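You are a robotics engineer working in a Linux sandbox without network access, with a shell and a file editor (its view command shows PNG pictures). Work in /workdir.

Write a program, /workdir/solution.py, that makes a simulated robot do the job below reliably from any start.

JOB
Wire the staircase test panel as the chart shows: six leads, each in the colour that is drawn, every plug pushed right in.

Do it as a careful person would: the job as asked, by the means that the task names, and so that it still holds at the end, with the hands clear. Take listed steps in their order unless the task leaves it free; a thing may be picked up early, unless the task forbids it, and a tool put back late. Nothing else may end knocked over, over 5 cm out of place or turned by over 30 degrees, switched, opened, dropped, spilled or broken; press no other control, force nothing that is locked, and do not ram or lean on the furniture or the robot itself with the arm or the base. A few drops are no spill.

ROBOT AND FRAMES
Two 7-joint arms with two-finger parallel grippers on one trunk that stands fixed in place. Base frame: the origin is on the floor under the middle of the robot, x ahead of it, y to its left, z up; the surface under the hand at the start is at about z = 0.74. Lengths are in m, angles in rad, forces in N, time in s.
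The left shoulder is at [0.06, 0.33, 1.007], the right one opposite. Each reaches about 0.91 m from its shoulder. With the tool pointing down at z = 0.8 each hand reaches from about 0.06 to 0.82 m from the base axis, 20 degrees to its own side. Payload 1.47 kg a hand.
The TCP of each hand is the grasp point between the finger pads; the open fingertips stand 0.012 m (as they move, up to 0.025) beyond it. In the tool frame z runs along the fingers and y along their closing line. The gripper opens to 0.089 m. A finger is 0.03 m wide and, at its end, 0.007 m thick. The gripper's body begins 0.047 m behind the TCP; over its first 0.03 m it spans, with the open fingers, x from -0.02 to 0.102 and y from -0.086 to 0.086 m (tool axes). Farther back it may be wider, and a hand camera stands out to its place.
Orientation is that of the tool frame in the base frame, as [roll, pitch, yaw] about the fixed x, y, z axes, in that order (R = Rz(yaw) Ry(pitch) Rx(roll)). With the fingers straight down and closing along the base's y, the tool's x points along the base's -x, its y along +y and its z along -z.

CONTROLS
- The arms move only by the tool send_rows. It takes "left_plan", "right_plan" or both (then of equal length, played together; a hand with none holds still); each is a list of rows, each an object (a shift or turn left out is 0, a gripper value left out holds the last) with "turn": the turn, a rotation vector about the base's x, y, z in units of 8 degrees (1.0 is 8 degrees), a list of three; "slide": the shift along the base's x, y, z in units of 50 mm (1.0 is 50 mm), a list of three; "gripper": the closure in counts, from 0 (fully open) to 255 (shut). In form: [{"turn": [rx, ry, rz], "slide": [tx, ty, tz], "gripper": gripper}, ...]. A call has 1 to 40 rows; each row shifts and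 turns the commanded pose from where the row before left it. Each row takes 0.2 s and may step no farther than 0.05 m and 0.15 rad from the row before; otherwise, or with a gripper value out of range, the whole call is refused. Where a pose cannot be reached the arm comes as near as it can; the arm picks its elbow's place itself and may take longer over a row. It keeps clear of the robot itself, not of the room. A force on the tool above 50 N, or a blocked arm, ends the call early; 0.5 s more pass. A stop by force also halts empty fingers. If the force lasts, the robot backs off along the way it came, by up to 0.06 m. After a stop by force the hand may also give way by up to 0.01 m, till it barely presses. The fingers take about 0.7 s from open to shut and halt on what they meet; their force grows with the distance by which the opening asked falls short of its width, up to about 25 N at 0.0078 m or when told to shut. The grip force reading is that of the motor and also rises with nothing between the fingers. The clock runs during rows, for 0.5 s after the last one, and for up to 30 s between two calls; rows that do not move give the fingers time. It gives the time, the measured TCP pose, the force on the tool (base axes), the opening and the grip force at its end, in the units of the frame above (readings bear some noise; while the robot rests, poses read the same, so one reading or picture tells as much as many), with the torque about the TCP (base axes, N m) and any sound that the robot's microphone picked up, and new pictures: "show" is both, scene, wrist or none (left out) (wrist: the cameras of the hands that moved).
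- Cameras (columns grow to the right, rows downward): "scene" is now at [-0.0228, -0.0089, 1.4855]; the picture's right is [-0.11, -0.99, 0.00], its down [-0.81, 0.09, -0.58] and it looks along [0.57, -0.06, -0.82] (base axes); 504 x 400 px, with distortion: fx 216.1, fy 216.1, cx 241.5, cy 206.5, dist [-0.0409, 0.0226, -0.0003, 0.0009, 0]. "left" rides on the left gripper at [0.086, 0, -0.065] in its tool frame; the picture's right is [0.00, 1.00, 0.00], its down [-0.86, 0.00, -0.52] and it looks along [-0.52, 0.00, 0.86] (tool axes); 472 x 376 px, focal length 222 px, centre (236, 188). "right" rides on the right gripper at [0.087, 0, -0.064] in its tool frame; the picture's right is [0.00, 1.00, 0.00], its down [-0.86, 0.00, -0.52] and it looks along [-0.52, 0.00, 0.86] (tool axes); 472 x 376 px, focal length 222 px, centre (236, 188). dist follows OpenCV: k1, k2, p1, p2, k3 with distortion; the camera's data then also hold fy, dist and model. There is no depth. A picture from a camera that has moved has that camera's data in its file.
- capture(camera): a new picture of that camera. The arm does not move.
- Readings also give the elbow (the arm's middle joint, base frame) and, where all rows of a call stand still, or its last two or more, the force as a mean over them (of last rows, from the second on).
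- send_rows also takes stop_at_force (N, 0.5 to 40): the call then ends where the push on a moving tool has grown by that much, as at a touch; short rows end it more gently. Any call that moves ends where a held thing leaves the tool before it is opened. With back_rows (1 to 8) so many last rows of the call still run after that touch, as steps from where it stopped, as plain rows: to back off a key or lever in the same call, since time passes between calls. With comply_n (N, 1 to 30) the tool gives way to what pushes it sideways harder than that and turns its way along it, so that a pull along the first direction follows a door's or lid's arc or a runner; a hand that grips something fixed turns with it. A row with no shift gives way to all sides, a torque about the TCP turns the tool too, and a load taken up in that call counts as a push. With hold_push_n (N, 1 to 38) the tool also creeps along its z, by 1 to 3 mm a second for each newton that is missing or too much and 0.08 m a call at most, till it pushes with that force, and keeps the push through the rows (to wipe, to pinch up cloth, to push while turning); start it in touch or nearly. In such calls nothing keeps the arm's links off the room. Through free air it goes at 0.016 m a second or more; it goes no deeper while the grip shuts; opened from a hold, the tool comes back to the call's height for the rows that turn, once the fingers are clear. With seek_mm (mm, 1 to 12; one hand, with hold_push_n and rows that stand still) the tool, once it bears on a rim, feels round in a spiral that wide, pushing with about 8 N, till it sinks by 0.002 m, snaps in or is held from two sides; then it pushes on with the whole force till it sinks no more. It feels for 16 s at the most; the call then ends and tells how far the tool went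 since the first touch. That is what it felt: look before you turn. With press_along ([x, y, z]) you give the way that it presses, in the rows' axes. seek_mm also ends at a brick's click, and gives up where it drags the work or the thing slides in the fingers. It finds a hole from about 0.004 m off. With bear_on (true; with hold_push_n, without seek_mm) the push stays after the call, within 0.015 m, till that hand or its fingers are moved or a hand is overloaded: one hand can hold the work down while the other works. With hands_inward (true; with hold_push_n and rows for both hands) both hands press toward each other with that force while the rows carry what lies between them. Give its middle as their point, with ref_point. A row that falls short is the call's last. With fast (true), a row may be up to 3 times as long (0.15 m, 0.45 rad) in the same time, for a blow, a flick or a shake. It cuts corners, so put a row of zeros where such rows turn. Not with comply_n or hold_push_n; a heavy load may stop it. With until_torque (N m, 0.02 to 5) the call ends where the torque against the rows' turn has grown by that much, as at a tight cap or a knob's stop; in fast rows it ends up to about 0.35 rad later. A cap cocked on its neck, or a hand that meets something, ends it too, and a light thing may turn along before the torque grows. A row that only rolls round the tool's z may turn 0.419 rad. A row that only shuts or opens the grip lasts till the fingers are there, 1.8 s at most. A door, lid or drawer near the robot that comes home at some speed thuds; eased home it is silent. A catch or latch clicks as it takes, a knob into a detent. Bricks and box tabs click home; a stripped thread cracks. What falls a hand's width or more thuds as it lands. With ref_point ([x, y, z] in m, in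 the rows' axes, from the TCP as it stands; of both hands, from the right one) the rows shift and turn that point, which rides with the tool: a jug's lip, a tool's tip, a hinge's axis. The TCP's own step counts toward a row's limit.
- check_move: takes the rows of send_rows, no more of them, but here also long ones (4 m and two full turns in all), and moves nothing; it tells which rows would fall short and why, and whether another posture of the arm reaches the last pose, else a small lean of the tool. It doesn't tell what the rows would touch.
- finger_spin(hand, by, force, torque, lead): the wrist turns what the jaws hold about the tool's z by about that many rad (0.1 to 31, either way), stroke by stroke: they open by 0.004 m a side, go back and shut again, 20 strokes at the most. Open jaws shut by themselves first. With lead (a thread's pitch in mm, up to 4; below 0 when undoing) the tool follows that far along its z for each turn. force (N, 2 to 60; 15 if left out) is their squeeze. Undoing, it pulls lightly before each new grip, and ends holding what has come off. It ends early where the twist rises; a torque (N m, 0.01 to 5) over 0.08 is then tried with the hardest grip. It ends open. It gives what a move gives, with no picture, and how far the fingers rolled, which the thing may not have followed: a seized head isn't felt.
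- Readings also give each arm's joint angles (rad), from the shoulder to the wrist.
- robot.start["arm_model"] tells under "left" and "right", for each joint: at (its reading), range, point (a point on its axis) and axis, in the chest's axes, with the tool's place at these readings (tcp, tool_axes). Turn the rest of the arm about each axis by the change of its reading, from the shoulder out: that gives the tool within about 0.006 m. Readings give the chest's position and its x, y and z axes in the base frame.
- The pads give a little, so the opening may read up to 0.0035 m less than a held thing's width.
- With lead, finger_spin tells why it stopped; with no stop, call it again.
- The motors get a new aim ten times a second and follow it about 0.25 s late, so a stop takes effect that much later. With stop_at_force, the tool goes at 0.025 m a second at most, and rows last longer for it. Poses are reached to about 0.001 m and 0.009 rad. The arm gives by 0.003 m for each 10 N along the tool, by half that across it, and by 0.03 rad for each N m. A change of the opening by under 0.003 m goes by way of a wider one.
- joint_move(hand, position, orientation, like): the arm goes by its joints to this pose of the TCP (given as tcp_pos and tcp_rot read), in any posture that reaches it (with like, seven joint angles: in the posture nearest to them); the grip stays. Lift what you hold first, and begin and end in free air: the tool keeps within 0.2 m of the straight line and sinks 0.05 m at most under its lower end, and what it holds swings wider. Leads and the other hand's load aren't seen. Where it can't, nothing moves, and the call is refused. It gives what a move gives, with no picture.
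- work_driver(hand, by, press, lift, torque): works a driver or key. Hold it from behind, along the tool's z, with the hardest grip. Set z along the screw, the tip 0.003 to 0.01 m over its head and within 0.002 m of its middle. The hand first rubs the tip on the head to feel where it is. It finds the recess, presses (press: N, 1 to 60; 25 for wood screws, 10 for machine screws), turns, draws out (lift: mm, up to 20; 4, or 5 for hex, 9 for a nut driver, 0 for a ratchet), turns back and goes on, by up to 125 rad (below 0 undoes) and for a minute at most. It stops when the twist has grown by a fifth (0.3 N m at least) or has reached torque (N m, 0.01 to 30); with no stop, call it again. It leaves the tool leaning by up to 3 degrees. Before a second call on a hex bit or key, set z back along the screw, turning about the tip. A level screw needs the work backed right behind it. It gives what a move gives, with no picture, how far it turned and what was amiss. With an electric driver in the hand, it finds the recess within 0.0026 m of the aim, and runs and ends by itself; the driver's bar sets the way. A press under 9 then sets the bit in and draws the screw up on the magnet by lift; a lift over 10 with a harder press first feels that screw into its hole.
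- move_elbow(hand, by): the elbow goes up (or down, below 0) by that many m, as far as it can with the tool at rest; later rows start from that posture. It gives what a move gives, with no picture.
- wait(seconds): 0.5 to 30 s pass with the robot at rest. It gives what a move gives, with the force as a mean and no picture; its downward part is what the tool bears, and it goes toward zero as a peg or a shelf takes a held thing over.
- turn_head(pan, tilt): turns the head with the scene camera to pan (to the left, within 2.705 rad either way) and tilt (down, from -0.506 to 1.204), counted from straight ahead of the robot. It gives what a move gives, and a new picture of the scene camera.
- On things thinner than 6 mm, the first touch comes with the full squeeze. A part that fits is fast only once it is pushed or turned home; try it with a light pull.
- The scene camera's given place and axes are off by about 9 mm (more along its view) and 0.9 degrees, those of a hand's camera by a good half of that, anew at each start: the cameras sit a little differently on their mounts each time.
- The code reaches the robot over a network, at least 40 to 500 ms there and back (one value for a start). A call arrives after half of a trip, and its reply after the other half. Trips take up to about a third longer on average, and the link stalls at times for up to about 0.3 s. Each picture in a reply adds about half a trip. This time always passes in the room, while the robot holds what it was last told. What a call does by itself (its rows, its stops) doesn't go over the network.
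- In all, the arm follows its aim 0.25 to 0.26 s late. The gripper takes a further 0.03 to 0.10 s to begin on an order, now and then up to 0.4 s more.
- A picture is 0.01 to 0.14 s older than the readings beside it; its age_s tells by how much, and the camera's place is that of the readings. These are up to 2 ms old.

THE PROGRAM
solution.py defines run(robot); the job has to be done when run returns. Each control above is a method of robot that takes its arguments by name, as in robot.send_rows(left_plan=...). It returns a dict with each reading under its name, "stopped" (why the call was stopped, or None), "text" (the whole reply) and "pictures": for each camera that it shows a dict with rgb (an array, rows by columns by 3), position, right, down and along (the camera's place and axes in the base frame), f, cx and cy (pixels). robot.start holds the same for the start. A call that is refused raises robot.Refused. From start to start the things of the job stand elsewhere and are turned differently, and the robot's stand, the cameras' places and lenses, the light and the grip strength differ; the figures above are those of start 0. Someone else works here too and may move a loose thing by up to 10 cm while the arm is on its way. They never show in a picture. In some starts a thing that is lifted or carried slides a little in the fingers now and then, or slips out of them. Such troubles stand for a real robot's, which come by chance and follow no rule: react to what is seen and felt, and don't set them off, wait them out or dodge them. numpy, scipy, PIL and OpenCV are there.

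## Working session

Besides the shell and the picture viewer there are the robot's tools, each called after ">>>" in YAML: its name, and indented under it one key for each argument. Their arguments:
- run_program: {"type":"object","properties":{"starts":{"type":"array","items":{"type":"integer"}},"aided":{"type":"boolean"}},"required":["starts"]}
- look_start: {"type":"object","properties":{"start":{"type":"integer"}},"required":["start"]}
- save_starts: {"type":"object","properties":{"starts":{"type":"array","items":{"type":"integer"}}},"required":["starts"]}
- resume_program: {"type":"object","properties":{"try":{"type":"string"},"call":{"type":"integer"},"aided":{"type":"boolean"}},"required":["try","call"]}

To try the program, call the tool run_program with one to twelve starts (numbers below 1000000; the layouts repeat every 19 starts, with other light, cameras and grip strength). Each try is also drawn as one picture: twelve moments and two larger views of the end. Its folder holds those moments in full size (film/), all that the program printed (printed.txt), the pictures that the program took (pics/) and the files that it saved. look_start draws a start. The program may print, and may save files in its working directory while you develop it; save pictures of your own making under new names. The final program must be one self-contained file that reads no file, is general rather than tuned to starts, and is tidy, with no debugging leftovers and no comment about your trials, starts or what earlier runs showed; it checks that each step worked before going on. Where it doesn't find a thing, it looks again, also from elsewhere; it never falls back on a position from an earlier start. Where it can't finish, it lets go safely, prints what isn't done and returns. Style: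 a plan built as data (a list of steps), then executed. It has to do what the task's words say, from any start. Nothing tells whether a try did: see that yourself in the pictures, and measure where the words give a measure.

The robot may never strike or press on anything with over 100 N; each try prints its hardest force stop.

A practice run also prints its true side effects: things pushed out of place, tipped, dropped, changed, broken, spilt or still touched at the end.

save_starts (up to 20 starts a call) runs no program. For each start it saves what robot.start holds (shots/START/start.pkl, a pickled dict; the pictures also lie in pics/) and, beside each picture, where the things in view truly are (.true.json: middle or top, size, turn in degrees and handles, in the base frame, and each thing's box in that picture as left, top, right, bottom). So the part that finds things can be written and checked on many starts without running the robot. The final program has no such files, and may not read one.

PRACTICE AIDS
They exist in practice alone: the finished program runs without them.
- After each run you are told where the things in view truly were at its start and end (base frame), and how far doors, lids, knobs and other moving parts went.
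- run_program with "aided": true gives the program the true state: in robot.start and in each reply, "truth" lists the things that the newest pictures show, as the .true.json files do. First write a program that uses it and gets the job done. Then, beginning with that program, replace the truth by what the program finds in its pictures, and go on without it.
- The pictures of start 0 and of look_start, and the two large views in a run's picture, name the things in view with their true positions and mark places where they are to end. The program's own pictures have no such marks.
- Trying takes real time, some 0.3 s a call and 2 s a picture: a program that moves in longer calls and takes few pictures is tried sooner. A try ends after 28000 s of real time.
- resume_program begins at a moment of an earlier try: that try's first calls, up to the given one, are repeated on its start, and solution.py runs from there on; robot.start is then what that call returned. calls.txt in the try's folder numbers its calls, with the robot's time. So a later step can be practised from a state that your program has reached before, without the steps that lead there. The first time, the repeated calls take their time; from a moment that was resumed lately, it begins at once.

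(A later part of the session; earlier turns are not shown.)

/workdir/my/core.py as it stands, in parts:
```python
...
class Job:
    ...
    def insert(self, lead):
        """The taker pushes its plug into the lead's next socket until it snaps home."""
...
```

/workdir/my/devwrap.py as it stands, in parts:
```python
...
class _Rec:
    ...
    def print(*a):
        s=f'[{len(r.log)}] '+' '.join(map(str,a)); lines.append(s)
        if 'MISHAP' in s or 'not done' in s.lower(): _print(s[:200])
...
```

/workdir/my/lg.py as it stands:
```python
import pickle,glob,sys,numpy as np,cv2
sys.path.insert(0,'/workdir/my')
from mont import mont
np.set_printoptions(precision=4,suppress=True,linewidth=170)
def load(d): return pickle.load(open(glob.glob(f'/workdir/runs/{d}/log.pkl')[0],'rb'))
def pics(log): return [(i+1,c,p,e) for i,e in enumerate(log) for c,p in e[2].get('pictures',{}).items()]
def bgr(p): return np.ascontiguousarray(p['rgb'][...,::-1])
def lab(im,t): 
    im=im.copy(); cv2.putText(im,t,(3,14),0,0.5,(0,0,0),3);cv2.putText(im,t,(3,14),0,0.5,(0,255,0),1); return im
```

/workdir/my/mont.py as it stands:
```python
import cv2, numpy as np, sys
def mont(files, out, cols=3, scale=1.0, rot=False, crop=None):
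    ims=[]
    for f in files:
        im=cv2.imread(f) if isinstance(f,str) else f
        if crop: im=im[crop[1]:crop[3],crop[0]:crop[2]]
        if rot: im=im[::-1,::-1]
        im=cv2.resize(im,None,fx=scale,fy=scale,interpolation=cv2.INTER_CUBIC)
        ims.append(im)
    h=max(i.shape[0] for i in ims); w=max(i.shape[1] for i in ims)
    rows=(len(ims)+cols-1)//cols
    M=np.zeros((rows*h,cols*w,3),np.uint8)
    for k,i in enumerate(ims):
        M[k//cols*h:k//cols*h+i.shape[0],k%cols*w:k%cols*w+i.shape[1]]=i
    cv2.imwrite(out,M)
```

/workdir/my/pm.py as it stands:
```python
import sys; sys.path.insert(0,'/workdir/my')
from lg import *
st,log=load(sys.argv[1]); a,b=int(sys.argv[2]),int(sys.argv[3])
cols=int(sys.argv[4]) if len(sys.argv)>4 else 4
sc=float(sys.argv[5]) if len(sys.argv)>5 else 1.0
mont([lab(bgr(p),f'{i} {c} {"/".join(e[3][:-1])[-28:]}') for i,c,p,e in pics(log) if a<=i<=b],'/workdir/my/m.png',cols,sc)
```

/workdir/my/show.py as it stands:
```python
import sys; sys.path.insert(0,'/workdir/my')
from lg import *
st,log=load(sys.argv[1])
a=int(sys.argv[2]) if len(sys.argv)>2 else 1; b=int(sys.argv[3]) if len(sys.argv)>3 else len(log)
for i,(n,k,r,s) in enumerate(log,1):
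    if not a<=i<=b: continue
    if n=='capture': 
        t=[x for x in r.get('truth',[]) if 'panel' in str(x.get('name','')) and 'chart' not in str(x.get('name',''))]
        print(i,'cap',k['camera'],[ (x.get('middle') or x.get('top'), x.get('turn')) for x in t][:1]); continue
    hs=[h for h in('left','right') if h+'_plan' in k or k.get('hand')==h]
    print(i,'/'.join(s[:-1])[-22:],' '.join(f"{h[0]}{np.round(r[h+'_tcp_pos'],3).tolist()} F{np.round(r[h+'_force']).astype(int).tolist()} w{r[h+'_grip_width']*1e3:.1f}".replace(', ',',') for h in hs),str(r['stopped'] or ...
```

>>> run_program:
  starts: [0]
  aided: true

```text
start 0: the program ran to its end; ended at 217 s after 116 calls; force stops 0; side effects: yellow lead a is still touched; picture: runs/008_start0/film.png
truly, at the start (base frame, m): red test lead middle [0.538, 0.25, 0.754]; red plug middle [0.393, 0.264, 0.758], turned -90.0 degrees; red plug middle [0.448, 0.23, 0.758], turned -90.0 degrees; red test lead middle [0.539, -0.39, 0.754]; red plug middle [0.394, -0.376, 0.758], turned -90.0 degrees; red plug middle [0.449, -0.41, 0.758], turned -90.0 degrees; yellow test lead middle [0.538, 0.118, 0.754]; yellow plug middle [0.393, 0.132, 0.758], turned -90.0 degrees; yellow plug middle [0.448, 0.098, 0.758], turned -90.0 degrees; yellow test lead middle [0.538, -0.454, 0.754]; yellow plug middle [0.394, -0.44, 0.758], turned -90.0 degrees; yellow plug middle [0.449, -0.474, 0.758], turned -90.0 degrees; blue test lead middle [0.538, 0.184, 0.754]; blue plug middle [0.393, 0.198, 0.758], turned -90.0 degrees; blue plug middle [0.448, 0.164, 0.758], turned -90.0 degrees; black test lead middle [0.539, -0.324, 0.754]
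truly, at the end (base frame, m): red test lead middle [0.539, -0.39, 0.754]; red plug middle [0.394, -0.376, 0.758], turned -90.0 degrees; red plug middle [0.449, -0.41, 0.758], turned -90.0 degrees; yellow test lead middle [0.579, -0.173, 0.832]; yellow plug middle [0.512, -0.2, 0.804], turned -89.0 degrees; yellow test lead middle [0.547, -0.41, 0.82]; yellow plug middle [0.462, -0.432, 0.927], turned -59.0 degrees; yellow plug middle [0.449, -0.48, 0.759], turned -69.0 degrees; black test lead middle [0.539, -0.324, 0.754]; black plug middle [0.394, -0.31, 0.758], turned -90.0 degrees; black plug middle [0.449, -0.344, 0.758], turned -90.0 degrees; grey t-shirt middle [0.497, -0.693, 0.769], its own corners (two of the hem, then the upper outer ends) [[0.411, -0.694, 0.746], [0.495, -0.726, 0.758], [0.475, -0.593, 0.745], [0.481, -0.767, 0.745]], the middle of its top edge [0.563, -0.606, 0.747], 19% lying open; blue wash tub middle [0.404, -0.69, 0.765], turned -90.0 degrees; green t-shirt middle [0.277, -0.693, 0.769], its own corners (two of the hem, then the upper outer ends) [[0.191, -0.694, 0.746], [0.275, -0.726, 0.758], [0.255, -0.593, 0.745], [0.261, -0.767, 0.745]], the middle of its top edge [0.343, -0.606, 0.747], 19% lying open; staircase test panel middle [0.467, -0.105, 0.777], turned -90.0 degrees; wiring chart middle [0.705, -0.105, 0.941], turned -90.0 degrees
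[24] MISHAP the fingers met something above the plug
[64] MISHAP the plug was not taken over
[73] MISHAP the plug was not taken over
[106] MISHAP the plug was not taken over
[116] MISHAP the plug was not taken over
real 374 cpu 12 began 14:01:27
```

>>> run_program:
  starts: [2]
  aided: true

```text
start 2: the program ran to its end; ended at 223 s after 91 calls; force stops 0; side effects: yellow lead a is still touched; yellow lead b is still touched; picture: runs/009_start2/film.png
truly, at the start (base frame, m): red test lead middle [0.638, 0.3, 0.754]; red plug middle [0.493, 0.314, 0.758], turned -90.0 degrees; red plug middle [0.548, 0.28, 0.758], turned -90.0 degrees; red test lead middle [0.639, -0.34, 0.754]; red plug middle [0.494, -0.326, 0.758], turned -90.0 degrees; red plug middle [0.549, -0.36, 0.758], turned -90.0 degrees; yellow test lead middle [0.638, 0.168, 0.754]; yellow plug middle [0.493, 0.182, 0.758], turned -90.0 degrees; yellow plug middle [0.548, 0.148, 0.758], turned -90.0 degrees; yellow test lead middle [0.638, -0.404, 0.754]; yellow plug middle [0.494, -0.39, 0.758], turned -90.0 degrees; yellow plug middle [0.549, -0.424, 0.758], turned -90.0 degrees; blue test lead middle [0.638, 0.234, 0.754]; blue plug middle [0.493, 0.248, 0.758], turned -90.0 degrees; blue plug middle [0.548, 0.214, 0.758], turned -90.0 degrees; black test lead middle [0.639, -0.274, 0.754]
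truly, at the end (base frame, m): red plug middle [0.493, 0.314, 0.758], turned -90.0 degrees; red plug middle [0.548, 0.28, 0.759], turned -89.0 degrees; red test lead middle [0.639, -0.34, 0.754]; red plug middle [0.494, -0.326, 0.758], turned -90.0 degrees; red plug middle [0.549, -0.36, 0.759], turned -89.0 degrees; yellow test lead middle [0.672, -0.12, 0.885]; yellow plug middle [0.592, -0.048, 0.936], turned -137.0 degrees; yellow plug middle [0.607, -0.15, 0.832], turned -89.0 degrees; yellow test lead middle [0.638, -0.404, 0.754]; yellow plug middle [0.494, -0.39, 0.758], turned -90.0 degrees; yellow plug middle [0.549, -0.424, 0.759], turned -89.0 degrees; blue test lead middle [0.638, 0.234, 0.754]; blue plug middle [0.493, 0.248, 0.758], turned -90.0 degrees; blue plug middle [0.548, 0.214, 0.759], turned -89.0 degrees; black test lead middle [0.639, -0.274, 0.754]; black plug middle [0.494, -0.26, 0.758], turned -90.0 degrees
[47] MISHAP the plug did not go home in UP 1
[58] MISHAP the plug did not go home in UP 1
[69] MISHAP the plug did not go home in UP 1
[80] MISHAP the plug did not go home in UP 1
[91] MISHAP the plug did not go home in UP 1
real 475 cpu 10 began 14:08:20
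```

```bash
cd /workdir && cut -c1-190 runs/008_start0/out.txt; echo; tail -n +12 runs/009_start2/out.txt | head -30| cut -c1-190; python3 my/show.py 008_start0 21 25;  python3 my/show.py 008_start0 56 62
```

```text
[0] panel 0.5900098085403442
[2] [('black', 'N', 'LAMP N'), ('red', 'L', 'FUSE IN'), ('red', 'FUSE OUT', 'DOWN C'), ('yellow', 'DOWN 1', 'UP 1'), ('blue', 'UP C', 'LAMP L'), ('yellow', 'DOWN 2', 'UP 2')]
[16] cal [ 0.4673 -0.1053  0.7916] 0.08310712770732209
[18] left red [([0.396, 0.263, 0.758], 0.89), ([0.452, 0.229, 0.758], 0.85)]
[18] left yellow [([0.452, 0.097, 0.758], 0.81), ([0.396, 0.132, 0.758], 0.78)]
[18] left blue [([0.396, 0.197, 0.758], 0.91), ([0.452, 0.164, 0.758], 0.84)]
[18] left black [([0.371, 0.358, 0.758], 0.56), ([0.445, 0.357, 0.758], 0.56)]
[19] right red [([0.397, -0.376, 0.758], 0.86), ([0.453, -0.41, 0.758], 0.85)]
[19] right yellow [([0.453, -0.474, 0.758], 0.81), ([0.397, -0.44, 0.758], 0.79)]
[19] right blue []
[19] right black [([0.397, -0.31, 0.758], 0.87), ([0.452, -0.344, 0.758], 0.84)]
[19] [('the yellow lead from UP 1 to DOWN 1', 'left'), ('the yellow lead from DOWN 2 to UP 2', 'right'), ('the red lead from FUSE OUT to DOWN C', 'left'), ('the red lead from FUSE IN to L', 
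[19] STEP pick the yellow lead from UP 1 to DOWN 1 36
[21] locate [([0.452, 0.098, 0.758], 0, 0.81), ([0.397, 0.131, 0.758], 0, 0.75)]
[24] MISHAP the fingers met something above the plug
[27] STEP pick the yellow lead from UP 1 to DOWN 1 52
[29] locate [([0.452, 0.098, 0.758], 1, 0.81), ([0.397, 0.131, 0.758], -1, 0.77)]
[33] STEP hand_over the yellow lead from UP 1 to DOWN 1 61
[35] measure left [-1.8  0.   3.2] 1.9 0.85
[41] STEP pick the yellow lead from UP 1 to DOWN 1 73
[43] locate [([0.387, 0.129, 0.758], -48, 0.66)]
[47] STEP insert the yellow lead from UP 1 to DOWN 1 85
[52] measure right [-1.3  0.  -1.2] 2.1 0.5
[52] UP 1 seen [-0.1  0.3  0. ]
[55] push [  0.    0.1 -15.8] [0.5, -0.6, 1.2] snap stopped in row 12 (right hand): it sank and bears again, or is held from two sides; the co
[57] STEP hand_over the yellow lead from UP 1 to DOWN 1 107
[59] measure left [-1.5  0.  -2.8] 16.2 0.9
[64] MISHAP the plug was not taken over
[66] STEP hand_over the yellow lead from UP 1 to DOWN 1 125
[68] measure left [ 0.8  0.  -0. ] -1.9 0.92
[73] MISHAP the plug was not taken over
[75] STEP hand_over the yellow lead from UP 1 to DOWN 1 145
[77] measure left [-0.4  0.   0.1] 1.5 0.91
[82] STEP insert the yellow lead from UP 1 to DOWN 1 157
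[86] measure right [-1.4  0.  -1. ] 2.9 0.55
[86] DOWN 1 seen [-0.1  0.1  0. ]
[89] push [  0.1   0.5 -15.4] [-1.4, -0.3, -0.1] snap stopped in row 12 (right hand): it sank and bears again, or is held from two sides; the co
[91] STEP pick the yellow lead from DOWN 2 to UP 2 179
[93] locate [([0.452, -0.474, 0.758], -1, 0.8), ([0.397, -0.44, 0.758], -1, 0.76)]
[97] STEP hand_over the yellow lead from DOWN 2 to UP 2 188
[99] measure right [0.  0.  1.1] -1.5 0.89
[106] MISHAP the plug was not taken over
[108] STEP hand_over the yellow lead from DOWN 2 to UP 2 203
[110] measure right [0.2 0.  0.1] 0.0 0.89
[116] MISHAP the plug was not taken over

[19] [('the yellow lead from UP 1 to DOWN 1', 'left'), ('the yellow lead from DOWN 2 to UP 2', 'right'), ('the red lead from FUSE OUT to DOWN C', 'left'), ('the red lead from FUSE IN to L', 
[19] STEP pick the yellow lead from UP 1 to DOWN 1 36
[21] locate [([0.552, 0.148, 0.758], 0, 0.81), ([0.497, 0.182, 0.758], 0, 0.74)]
[24] STEP hand_over the yellow lead from UP 1 to DOWN 1 49
[26] measure left [-0.2  0.   2. ] 0.1 0.87
[31] STEP pick the yellow lead from UP 1 to DOWN 1 61
[33] locate [([0.487, 0.18, 0.758], -46, 0.66)]
[36] STEP insert the yellow lead from UP 1 to DOWN 1 71
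[41] measure right [-0.2  0.   0.4] 0.8 0.51
[41] UP 1 seen [0.1 0.1 0. ]
[45] push [-15.2  -0.2  11.8] [0.7, 0.1, -0.2] None None
[46] push [-15.1  -2.1  -3.8] [-1.3, -2.0, 26.4] None None
[47] MISHAP the plug did not go home in UP 1
[48] STEP insert the yellow lead from UP 1 to DOWN 1 102
[52] measure right [ 0.2  0.  -1.4] 0.1 0.63
[52] UP 1 seen [ 0.1 -0.3  0. ]
[56] push [-8.  -0.4 -1.1] [-1.7, 1.5, 5.2] None None
[57] push [-7.5 -2.1 -2.5] [-1.9, -1.5, 26.4] None None
[58] MISHAP the plug did not go home in UP 1
[59] STEP insert the yellow lead from UP 1 to DOWN 1 137
[63] measure right [-0.2  0.   0.9] 1.1 0.59
[63] UP 1 seen [0.1 0.1 0. ]
[67] push [-7.8  1.1 -2.1] [-2.7, 1.2, 6.6] None None
[68] push [-7.4 -0.2 -3.3] [-2.5, -1.9, 27.2] None None
[69] MISHAP the plug did not go home in UP 1
[70] STEP insert the yellow lead from UP 1 to DOWN 1 172
[74] measure right [-0.2  0.   0. ] -0.1 0.6
[74] UP 1 seen [0.3 0.  0. ]
[78] push [-8.4 -5.1 -2.3] [-0.6, -1.3, 2.6] None None
[79] push [-8.3 -6.9 -3.6] [-2.1, -2.1, 26.8] None None
21 cap left []
22 pick/move l[0.433,0.097,0.799] F[0,1,1] w23.3  
23 pick/settle/move l[0.434,0.097,0.796] F[0,-1,-1] w23.3  
24 pick/move l[0.435,0.096,0.787] F[-1,1,3] w23.3 stopped in row 4 (left hand): the force  
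25 take_stock l[0.435,0.096,0.787] F[0,1,1] w23.3 r[0.442,-0.033,0.913] F[0,0,0] w23.9  
56 insert/grip r[0.518,-0.2,0.83] F[1,0,0] w24.0  
57 insert/withdraw/move r[0.474,-0.2,0.977] F[0,0,-1] w24.0  
58 hand_over/show/move l[0.477,-0.103,1.017] F[0,0,0] w12.4 r[0.434,-0.197,1.031] F[0,0,0] w24.0  
59 cap right []
60 hand_over/move l[0.491,-0.085,1.01] F[1,0,1] w12.4 r[0.493,-0.171,1.075] F[0,1,0] w31.9  
61 hand_over/move r[0.492,-0.127,1.016] F[0,1,0] w31.9  
62 hand_over/grip r[0.491,-0.127,1.016] F[-2,-1,1] w24.4  
```

```bash
cd /workdir && python3 my/show.py 008_start0 100 104; cat > my/jt.py <<'E'
import sys; sys.path.insert(0,'/workdir/my')
from lg import *
st,log=load(sys.argv[1]); h=sys.argv[2]
for i in range(int(sys.argv[3]),int(sys.argv[4])+1):
    n,k,r,s=log[i-1]
    if h+'_plan' in k or k.get('hand')==h: print(i,'/'.join(s[:-1])[-20:],round(r['time_s'],1),r[h+'_tcp_pos'],r[h+'_tcp_rot'],np.round(r[h+'_joint angles'],2).tolist(),[l[:200] for l in r['text'].split('\n') if not l.startswith(('left_','right_','chest','head','time','left joints','right joints'))])
E
python3 my/jt.py 009_start2 right 37 57; python3 -c "
import pickle;s=pickle.load(open('shots/0/start.pkl','rb'));print(s['arm_model']['right']['range'])"; python3 my/pm.py 008_start0 21 110 5 0.8
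```

```text
100 hand_over/move l[0.426,-0.358,0.976] F[1,-1,0] w31.8 r[0.45,-0.447,0.938] F[-1,0,0] w11.9  
101 hand_over/move l[0.464,-0.408,0.942] F[-10,16,5] w34.3  
102 hand_over/settle/move l[0.466,-0.41,0.941] F[-13,21,6] w35.2  
103 hand_over/settle/move l[0.467,-0.412,0.94] F[-16,26,8] w36.0  
104 hand_over/grip l[0.456,-0.414,0.942] F[-30,33,9] w0.1  
37 insert/carry/move 74.3 [0.5566, -0.093, 1.0335] [-2.791, -0.016, 0.002] [0.11, 1.04, 1.22, 0.48, 2.4, -1.67, -2.51] ['right hand out of reach, approached as far as the arm can: row 13 (row 13: joint 6 at its end (1 is at the shoulder); short by 0.013 m and 0.017 rad)']
38 insert/show/move 76.7 [0.6024, -0.1504, 0.9485] [-2.786, -0.007, -0.003] [0.02, 1.2, 1.14, 0.42, 2.42, -1.59, -2.7] ['right hand out of reach, approached as far as the arm can: row 4 (row 4: joint 6 at its end (1 is at the shoulder); short by 0.021 m and 0.0 rad)']
40 insert/move 78.7 [0.6017, -0.1499, 0.9472] [-2.799, -0.007, 0.002] [0.03, 1.2, 1.15, 0.42, 2.4, -1.6, -2.7] ['right hand out of reach, approached as far as the arm can: row 1 (row 1: joint 6 at its end (1 is at the shoulder); short by 0.016 m and 0.087 rad)']
42 insert/move 80.1 [0.6017, -0.1499, 0.945] [-2.808, -0.007, 0.002] [0.03, 1.2, 1.15, 0.43, 2.4, -1.6, -2.69] ['right hand out of reach, approached as far as the arm can: row 1 (row 1: joint 6 at its end (1 is at the shoulder); short by 0.01 m and 0.035 rad)']
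43 insert/settle/move 81.0 [0.6009, -0.1496, 0.9422] [-2.826, -0.004, 0.002] [0.04, 1.2, 1.14, 0.44, 2.4, -1.6, -2.68] ['right hand out of reach, approached as far as the arm can: row 1 (row 1: joint 6 at its end (1 is at the shoulder); short by 0.028 m and 0.105 rad)']
44 insert/settle/move 82.2 [0.6005, -0.1506, 0.9382] [-2.833, 0.004, 0.0] [0.03, 1.22, 1.19, 0.44, 2.34, -1.6, -2.67] ['right hand out of reach, approached as far as the arm can: row 1 (row 1: joint 6 at its end (1 is at the shoulder); short by 0.027 m and 0.105 rad)']
45 insert 94.9 [0.601, -0.1499, 0.8584] [-2.833, 0.004, 0.0] [-0.17, 1.21, 1.16, 0.88, 2.37, -1.33, -2.57] []
46 insert 98.0 [0.6011, -0.1518, 0.8428] [-2.787, -0.009, 0.002] [-0.24, 1.23, 1.18, 0.97, 2.38, -1.26, -2.57] []
47 insert/move 100.3 [0.5991, -0.1507, 0.8568] [-2.81, 0.004, 0.007] [-0.2, 1.22, 1.18, 0.92, 2.37, -1.31, -2.57] []
48 take_stock 101.8 [0.599, -0.1507, 0.8564] [-2.81, 0.005, 0.007] [-0.2, 1.22, 1.18, 0.92, 2.37, -1.31, -2.57] []
49 insert/show/move 103.2 [0.6069, -0.1549, 0.9249] [-2.801, 0.002, 0.0] [0.0, 1.24, 1.19, 0.44, 2.36, -1.57, -2.7] ['right hand out of reach, approached as far as the arm can: row 3 (row 3: the arm is stretched; short by 0.01 m and 0.0 rad)']
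51 insert/move 104.6 [0.6065, -0.155, 0.9245] [-2.801, 0.003, 0.0] [-0.01, 1.23, 1.18, 0.47, 2.37, -1.56, -2.69] ['right hand out of reach, approached as far as the arm can: row 1 (row 1: the arm is stretched; short by 0.012 m and 0.087 rad)']
53 insert/move 105.9 [0.6062, -0.1553, 0.9228] [-2.814, 0.003, 0.005] [0.02, 1.25, 1.18, 0.41, 2.35, -1.59, -2.71] ['right hand out of reach, approached as far as the arm can: row 1 (row 1: joint 6 at its end (1 is at the shoulder); short by 0.008 m and 0.035 rad)']
54 insert/settle/move 106.8 [0.6059, -0.1552, 0.9229] [-2.823, 0.004, 0.004] [0.02, 1.24, 1.19, 0.44, 2.34, -1.58, -2.7] ['right hand out of reach, approached as far as the arm can: row 1 (row 1: joint 6 at its end (1 is at the shoulder); short by 0.022 m and 0.122 rad)']
55 insert/settle/move 107.9 [0.6059, -0.1552, 0.9212] [-2.829, 0.004, 0.004] [0.01, 1.25, 1.22, 0.46, 2.31, -1.58, -2.68] ['right hand out of reach, approached as far as the arm can: row 1 (row 1: joint 6 at its end (1 is at the shoulder); short by 0.023 m and 0.105 rad)']
56 insert 129.8 [0.6079, -0.1501, 0.8441] [-2.824, 0.009, 0.005] [-0.14, 1.28, 1.2, 0.79, 2.31, -1.36, -2.6] ['the right tool went since the first touch: [0.0022, 0.0053, 0.0]']
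57 insert 132.9 [0.6084, -0.1518, 0.8427] [-2.787, -0.01, 0.004] [-0.2, 1.27, 1.22, 0.88, 2.32, -1.3, -2.59] []
[[-3.05433, 3.05433], [-2.02458, 2.05949], [-3.05433, 3.05433], [-0.05236, 3.15905], [-3.05433, 3.05433], [-1.65806, 3.10669], [-3.05433, 3.05433]]
```

View /workdir/my/m.png

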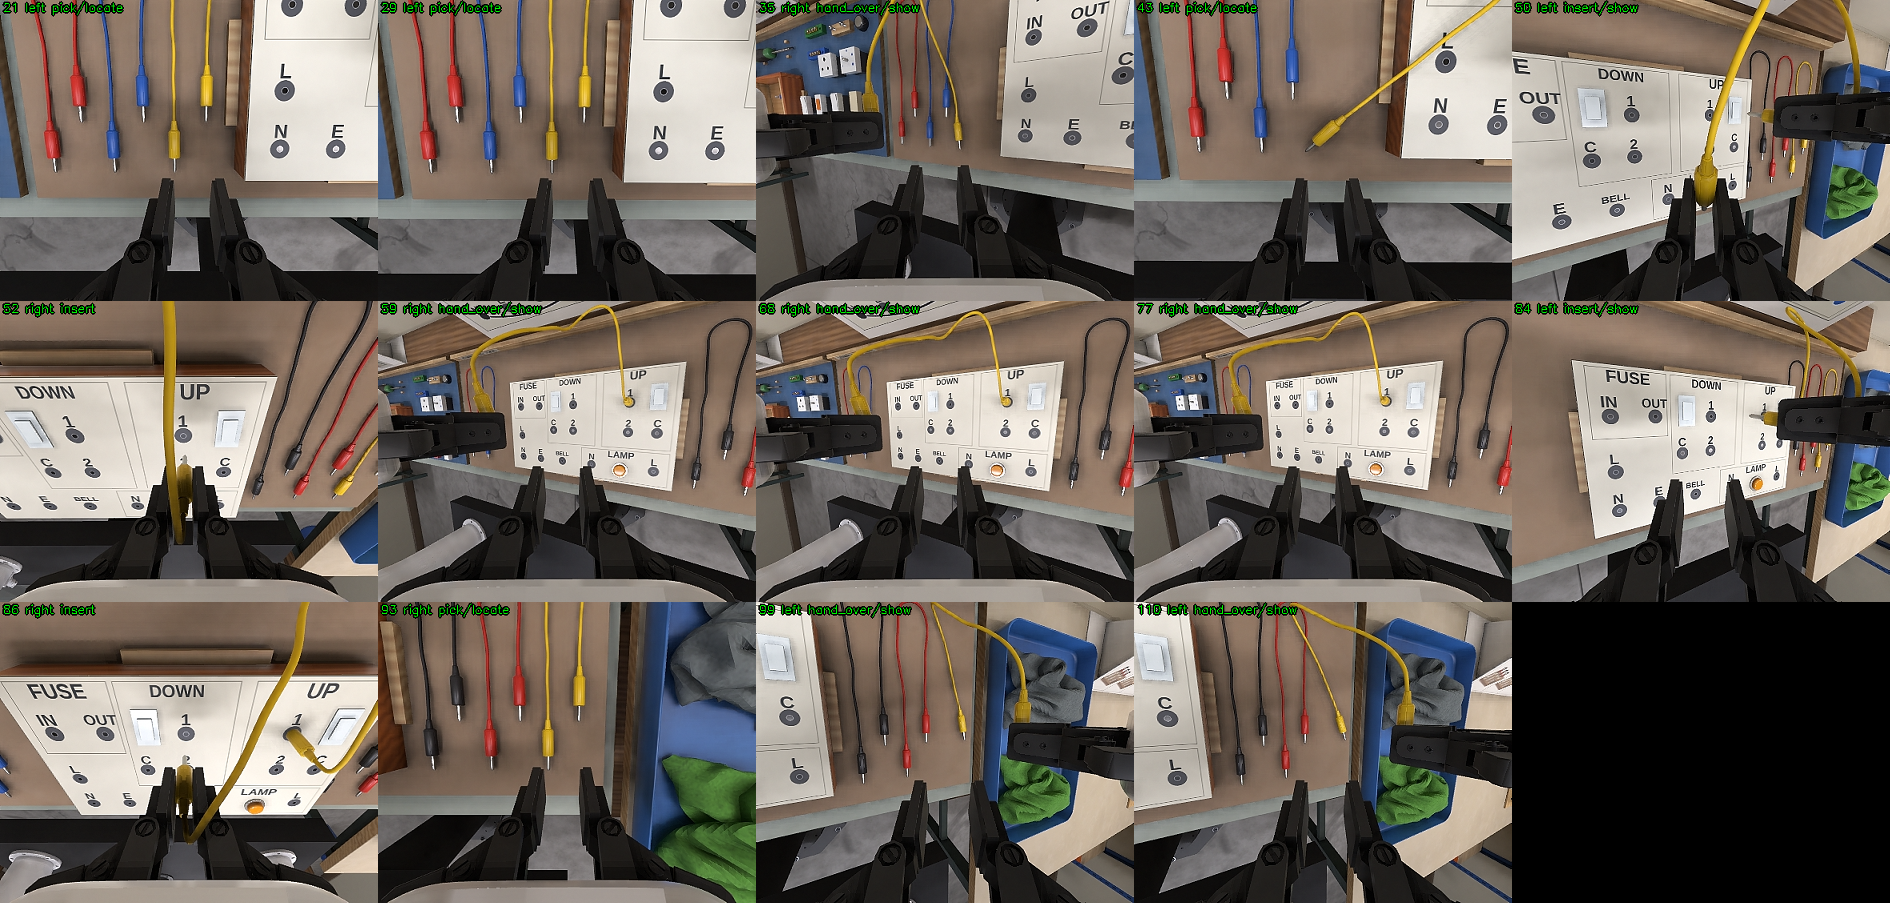

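```bash
cd /workdir && python3 my/jt.py 009_start2 right 1 37 | cut -c1-230; echo; python3 my/jt.py 008_start0 left 88 104 | cut -c1-290
```

```text
1 read_chart/move 3.7 [0.6163, -0.0627, 1.0622] [-3.142, 0.7, 3.056] [1.41, 0.14, -0.91, 1.91, -0.49, 0.61, -2.2] []
3 calibrate/move 7.2 [0.5695, -0.0545, 0.9372] [-3.14, -0.267, 2.266] [0.9, 0.54, -0.67, 1.5, 0.59, 1.36, -2.15] []
5 calibrate/move 11.3 [0.5046, -0.0788, 0.8995] [-3.14, -0.789, 0.349] [1.81, 0.29, -1.15, 2.23, 2.54, -0.06, -2.13] []
7 calibrate/move 15.6 [0.5831, -0.1043, 0.8834] [3.141, 0.351, -1.309] [0.16, 1.24, 0.61, 0.43, 2.92, -1.5, -1.45] []
9 calibrate/move 19.4 [0.442, -0.3425, 0.8729] [-3.14, -0.433, 0.0] [-1.78, 0.18, 1.9, 2.38, 2.63, -0.44, -2.62] []
17 find_leads/move 36.4 [0.4418, -0.3438, 0.8749] [-3.14, -0.435, -0.002] [-1.8, 0.19, 1.93, 2.38, 2.62, -0.44, -2.61] []
20 pick/locate/move 43.9 [0.5419, 0.0213, 0.9131] [-2.656, 0.001, -0.002] [0.03, 1.12, 1.21, 0.96, 2.46, -1.19, -2.3] []
25 hand_over/show/move 51.9 [0.471, 0.1211, 0.9568] [-2.641, -0.307, -0.166] [0.24, 0.68, 1.0, 1.45, 2.28, -0.8, -1.64] []
27 hand_over/move 55.7 [0.5283, 0.1494, 0.9998] [-3.131, 1.009, -1.56] [0.04, 1.18, 1.39, 0.94, 2.68, -0.88, -0.85] []
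28 hand_over/move 57.2 [0.5292, 0.1954, 0.9359] [-3.127, 1.009, -1.557] [0.19, 1.32, 1.36, 0.78, 2.61, -0.83, -0.9] []
29 hand_over/grip 58.5 [0.5277, 0.1961, 0.9359] [-3.13, 1.009, -1.556] [0.19, 1.31, 1.36, 0.79, 2.61, -0.83, -0.89] []
32 pick/locate/move 64.7 [0.5174, 0.0366, 0.9118] [-2.658, 0.0, 0.0] [-0.03, 1.13, 1.36, 1.14, 2.3, -1.16, -2.13] []
37 insert/carry/move 74.3 [0.5566, -0.093, 1.0335] [-2.791, -0.016, 0.002] [0.11, 1.04, 1.22, 0.48, 2.4, -1.67, -2.51] ['right hand out of reach, approached as far as the arm can: row 13 (row 13: joint 6 at its end (1 is at the sh

92 pick/locate/move 181.7 [0.444, -0.3093, 0.9093] [2.651, 0.0, 0.0] [1.59, 1.12, -1.22, 1.2, 1.47, 1.22, 0.4] []
98 hand_over/show/move 189.7 [0.4027, -0.3466, 0.9584] [2.65, -0.313, 0.161] [1.87, 1.2, -1.42, 1.27, 1.34, 0.99, 0.66] []
100 hand_over/move 191.8 [0.4265, -0.3575, 0.9757] [2.573, 0.246, 0.552] [1.65, 1.1, -1.28, 1.13, 1.5, 1.11, 1.1] ['right hand out of reach, approached as far as the arm can: row 5 (row 5: joint 6, 7 at its end (1 is at the shoulder); short by 0.002 m and 0.087 rad)']
101 hand_over/move 194.1 [0.4645, -0.4075, 0.9423] [-3.138, 1.008, 1.559] [1.4, 1.17, -0.96, 0.98, 1.92, 0.94, 1.71] []
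102 and_over/settle/move 195.5 [0.4659, -0.4102, 0.941] [-3.142, 1.024, 1.562] [1.4, 1.18, -0.95, 0.97, 1.93, 0.92, 1.7] []
103 and_over/settle/move 196.4 [0.4666, -0.4115, 0.9405] [-3.131, 1.011, 1.573] [1.39, 1.19, -0.95, 0.95, 1.92, 0.92, 1.73] []
104 hand_over/grip 197.9 [0.4559, -0.4141, 0.9416] [-3.131, 1.017, 1.557] [1.41, 1.17, -0.94, 0.98, 1.92, 0.92, 1.71] []
```

```bash
cd /workdir && cat > my/jq.py <<'E'
import sys; sys.path.insert(0,'/workdir/my')
from lg import *
st,log=load(sys.argv[1])
for h in ('left','right'):
    last=np.zeros(7); print(h)
    for i,(n,k,r,s) in enumerate(log,1):
        if h+'_plan' in k or k.get('hand')==h:
            q=np.array(r[h+'_joint angles'])
            if np.abs(q-last).max()>0.45: print(i,'/'.join(s[:-2])[-16:],np.round(q,1).tolist(),'elb',np.round(r[h+'_elbow'],2).tolist(),'!' if h+' hand out' in r['text'] else ''); last=q
E
python3 my/jq.py 008_start0 | sed 's/, / /g'
```

```text
left
1 read_chart [1.0 -0.4 -0.6 2.2 -0.2 1.3 -1.9] elb [0.04 0.41 1.29] 
10 calibrate [1.1 0.5 -0.5 1.5 0.5 1.2 -1.8] elb [0.16 0.18 1.24] 
12 calibrate [2.4 0.6 -1.3 2.4 0.8 -0.0 0.2] elb [-0.04 0.16 1.24] 
14 calibrate [1.6 0.7 -1.2 1.8 1.1 1.2 1.3] elb [0.11 0.12 1.22] 
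16 calibrate [3.0 0.9 -2.1 3.0 1.0 0.6 -0.0] elb [-0.15 0.24 1.2] 
22 pick [1.8 0.7 -1.3 2.3 0.9 0.9 -0.1] elb [0.05 0.12 1.22] 
28 pick/locate [2.6 0.9 -1.8 2.7 1.1 0.7 -0.0] elb [-0.12 0.18 1.19] 
30 pick [1.8 0.7 -1.3 2.3 1.0 0.9 -0.1] elb [0.06 0.12 1.21] 
34 hand_over/show [2.3 0.6 -2.2 2.4 0.9 1.2 -0.3] elb [-0.0 0.2 1.27] 
36 hand_over [2.5 0.3 -2.5 2.5 1.0 1.1 -2.1] elb [0.04 0.28 1.3] 
42 pick/locate [2.7 1.3 -1.8 2.8 1.3 1.0 -0.1] elb [-0.17 0.16 1.09] 
44 pick [2.1 0.9 -1.6 2.5 1.2 1.1 -1.1] elb [-0.02 0.11 1.18] 
48 insert/carry [1.6 0.9 -1.6 1.5 1.0 1.6 0.1] elb [0.1 0.11 1.2] 
49 insert/show [2.2 1.1 -1.6 2.1 1.6 1.0 0.0] elb [-0.04 0.09 1.15] 
51 insert [1.6 0.9 -1.5 1.8 1.4 1.4 -0.1] elb [0.11 0.11 1.2] 
60 hand_over [1.7 0.7 -1.5 1.7 1.1 1.4 -1.5] elb [0.08 0.13 1.22] 
67 hand_over/show [1.8 0.9 -1.6 1.6 1.2 1.5 0.1] elb [0.07 0.1 1.2] 
69 hand_over [1.7 0.7 -1.5 1.7 1.2 1.4 -1.5] elb [0.08 0.13 1.23] 
76 hand_over/show [1.8 0.9 -1.6 1.6 1.2 1.5 0.1] elb [0.07 0.1 1.19] 
78 hand_over [1.7 0.7 -1.5 1.7 1.1 1.4 -1.5] elb [0.08 0.13 1.22] 
83 insert/show [2.2 1.0 -1.8 2.3 1.6 1.0 -0.2] elb [-0.05 0.11 1.18] 
85 insert [1.6 0.7 -1.6 1.9 1.2 1.4 -0.3] elb [0.11 0.14 1.23] 
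92 pick/locate [1.6 1.1 -1.2 1.2 1.5 1.2 0.4] elb [0.1 0.06 1.12] 
100 hand_over [1.7 1.1 -1.3 1.1 1.5 1.1 1.1] elb [0.09 0.06 1.13] 
101 hand_over [1.4 1.2 -1.0 1.0 1.9 0.9 1.7] elb [0.15 0.06 1.09] 
109 hand_over/show [1.9 1.2 -1.4 1.3 1.3 1.0 0.7] elb [0.03 0.05 1.11] 
112 hand_over [1.4 1.2 -1.0 1.0 1.9 0.9 1.7] elb [0.15 0.06 1.09] 
right
1 read_chart [1.3 -0.3 -0.6 2.2 -0.9 0.8 -1.9] elb [0.07 -0.4 1.3] 
3 calibrate [1.3 0.1 -1.0 2.0 0.4 1.2 -2.1] elb [0.12 -0.27 1.29] 
5 calibrate [0.7 -0.2 0.2 2.9 0.9 -0.4 -0.4] elb [0.05 -0.33 1.3] 
7 calibrate [-0.3 0.6 0.7 1.6 3.1 -1.0 -1.5] elb [0.27 -0.35 1.22] 
9 calibrate [-2.2 0.7 2.3 2.8 2.1 -0.7 -2.3] elb [-0.01 -0.48 1.25] 
20 pick/locate [-0.4 0.8 1.3 1.7 2.6 -0.9 -2.2] elb [0.28 -0.38 1.2] 
34 hand_over/show [-0.0 0.3 1.2 1.9 2.5 -0.6 -1.5] elb [0.16 -0.28 1.28] 
36 hand_over [-0.4 1.0 1.6 1.7 2.6 -0.6 -0.6] elb [0.3 -0.39 1.17] 
42 pick/locate [-0.5 1.1 1.7 1.9 2.1 -1.1 -1.7] elb [0.32 -0.4 1.14] 
48 insert/carry [-0.6 1.0 1.7 1.3 2.3 -1.5 -2.3] elb [0.29 -0.43 1.17] 
58 hand_over/show [-1.3 0.8 2.1 2.1 2.4 -1.0 -2.0] elb [0.16 -0.51 1.23] 
60 hand_over [-0.9 1.2 1.8 1.5 2.7 -1.2 -0.9] elb [0.26 -0.51 1.13] 
67 hand_over/show [-1.1 1.1 2.2 2.2 2.1 -1.2 -1.8] elb [0.2 -0.53 1.17] 
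69 hand_over [-0.9 1.2 1.8 1.5 2.7 -1.2 -0.9] elb [0.26 -0.51 1.13] 
76 hand_over/show [-1.1 1.1 2.2 2.1 2.1 -1.2 -1.8] elb [0.21 -0.53 1.17] 
78 hand_over [-0.9 1.2 1.9 1.5 2.7 -1.2 -0.9] elb [0.26 -0.51 1.12] 
83 insert/show [-0.4 1.2 1.7 1.5 2.0 -1.4 -2.0] elb [0.33 -0.39 1.11] 
85 insert [0.0 1.2 1.3 1.0 2.2 -1.6 -2.2] elb [0.34 -0.27 1.1] 
92 pick/locate [-2.0 0.9 1.9 2.6 1.9 -0.9 -2.3] elb [0.02 -0.55 1.2] 
94 pick [-1.4 0.9 1.4 2.3 2.0 -1.1 -2.4] elb [0.16 -0.55 1.18] 
98 hand_over/show [-1.3 1.1 1.7 1.7 2.4 -1.5 -2.8] elb [0.17 -0.57 1.14] 
```

```bash
cd /workdir && cat > my/t6.py <<'E'
import sys; sys.path.insert(0,'/workdir/my')
from lg import *; from kin import *
st,log=load('008_start0')
def swivel(K,q,h):
    p,R,P,A=K.fk(q); S=np.array([.06,.33 if h=='left' else -.33,1.007]); W=p-0.247*R[:,2]; E=P[3]
    u=(W-S)/np.linalg.norm(W-S); up=np.array([0,0,1.])-u*u[2]; up/=np.linalg.norm(up); sd=np.cross(up,u)
    return np.degrees(np.arctan2((E-S)@sd,(E-S)@up))
for h in('left','right'):
    K=Kin(st,h); q=np.array(st[h+'_joint angles']); out=[]
    for i,(n,k,r,s) in enumerate(log,1):
        if h+'_plan' not in k: continue
        q1=np.array(r[h+'_joint angles'])
        if np.abs(q1-q).max()>0.3 and not r['stopped'] and 'out of reach' not in r['text']:
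            p,R,_,_=K.fk(q); qq=q.copy()
            for row in k[h+'_plan']:
                for _ in range(2):
                    p=p+np.array(row.get('slide',[0,0,0]))*.025; R=Rot.from_rotvec(np.radians(np.array(row.get('turn',[0,0,0]))*4)).as_matrix()@R
                    qq,e=K.ik(p,R,qq)
            out.append(f'{i}:{swivel(K,q,h):.0f}>{swivel(K,q1,h):.0f}({swivel(K,qq,h):.0f})')
        q=q1
    print(h,' '.join(out))
E
python3 my/t6.py
```

```text
left 1:13>16(16) 10:16>-13(-14) 12:-13>-38(-38) 14:-38>-40(-39) 16:-40>-42(-38) 20:-45>-53(-44) 22:-53>-43(-43) 28:-42>-53(-52) 30:-53>-43(-43) 34:-43>-29(-28) 36:-29>-10(-10) 42:-10>-73(-73) 44:-73>-53(-54) 48:-54>-57(-58) 49:-57>-66(-65) 51:-66>-53(-53) 60:-58>-47(-47) 67:-47>-57(-58) 69:-57>-45(-45) 76:-45>-57(-57) 78:-57>-46(-47) 83:-43>-58(-58) 85:-58>-44(-44) 92:-44>-62(-63) 101:-67>-58(-60) 109:-54>-74(-73) 112:-66>-58(-59)
right 1:-26>-13(-14) 3:-13>8(7) 5:8>1(2) 7:1>-23(-25) 9:-23>-36(-19) 20:-37>-44(-41) 34:-44>-13(-12) 36:-13>-59(-51) 42:-56>-68(-68) 48:-68>-75(-90) 51:-70>-61(-65) 57:-61>-55(-55) 58:-55>-56(-56) 60:-56>-83(-67) 67:-83>-77(-78) 69:-77>-83(-83) 76:-83>-78(-77) 78:-78>-84(-84) 83:-81>-83(-82) 85:-83>-66(-74) 91:-67>-54(-58) 92:-54>-52(-51) 94:-52>-48(-49) 98:-47>-73(-72) 109:-105>-84(-93)
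```

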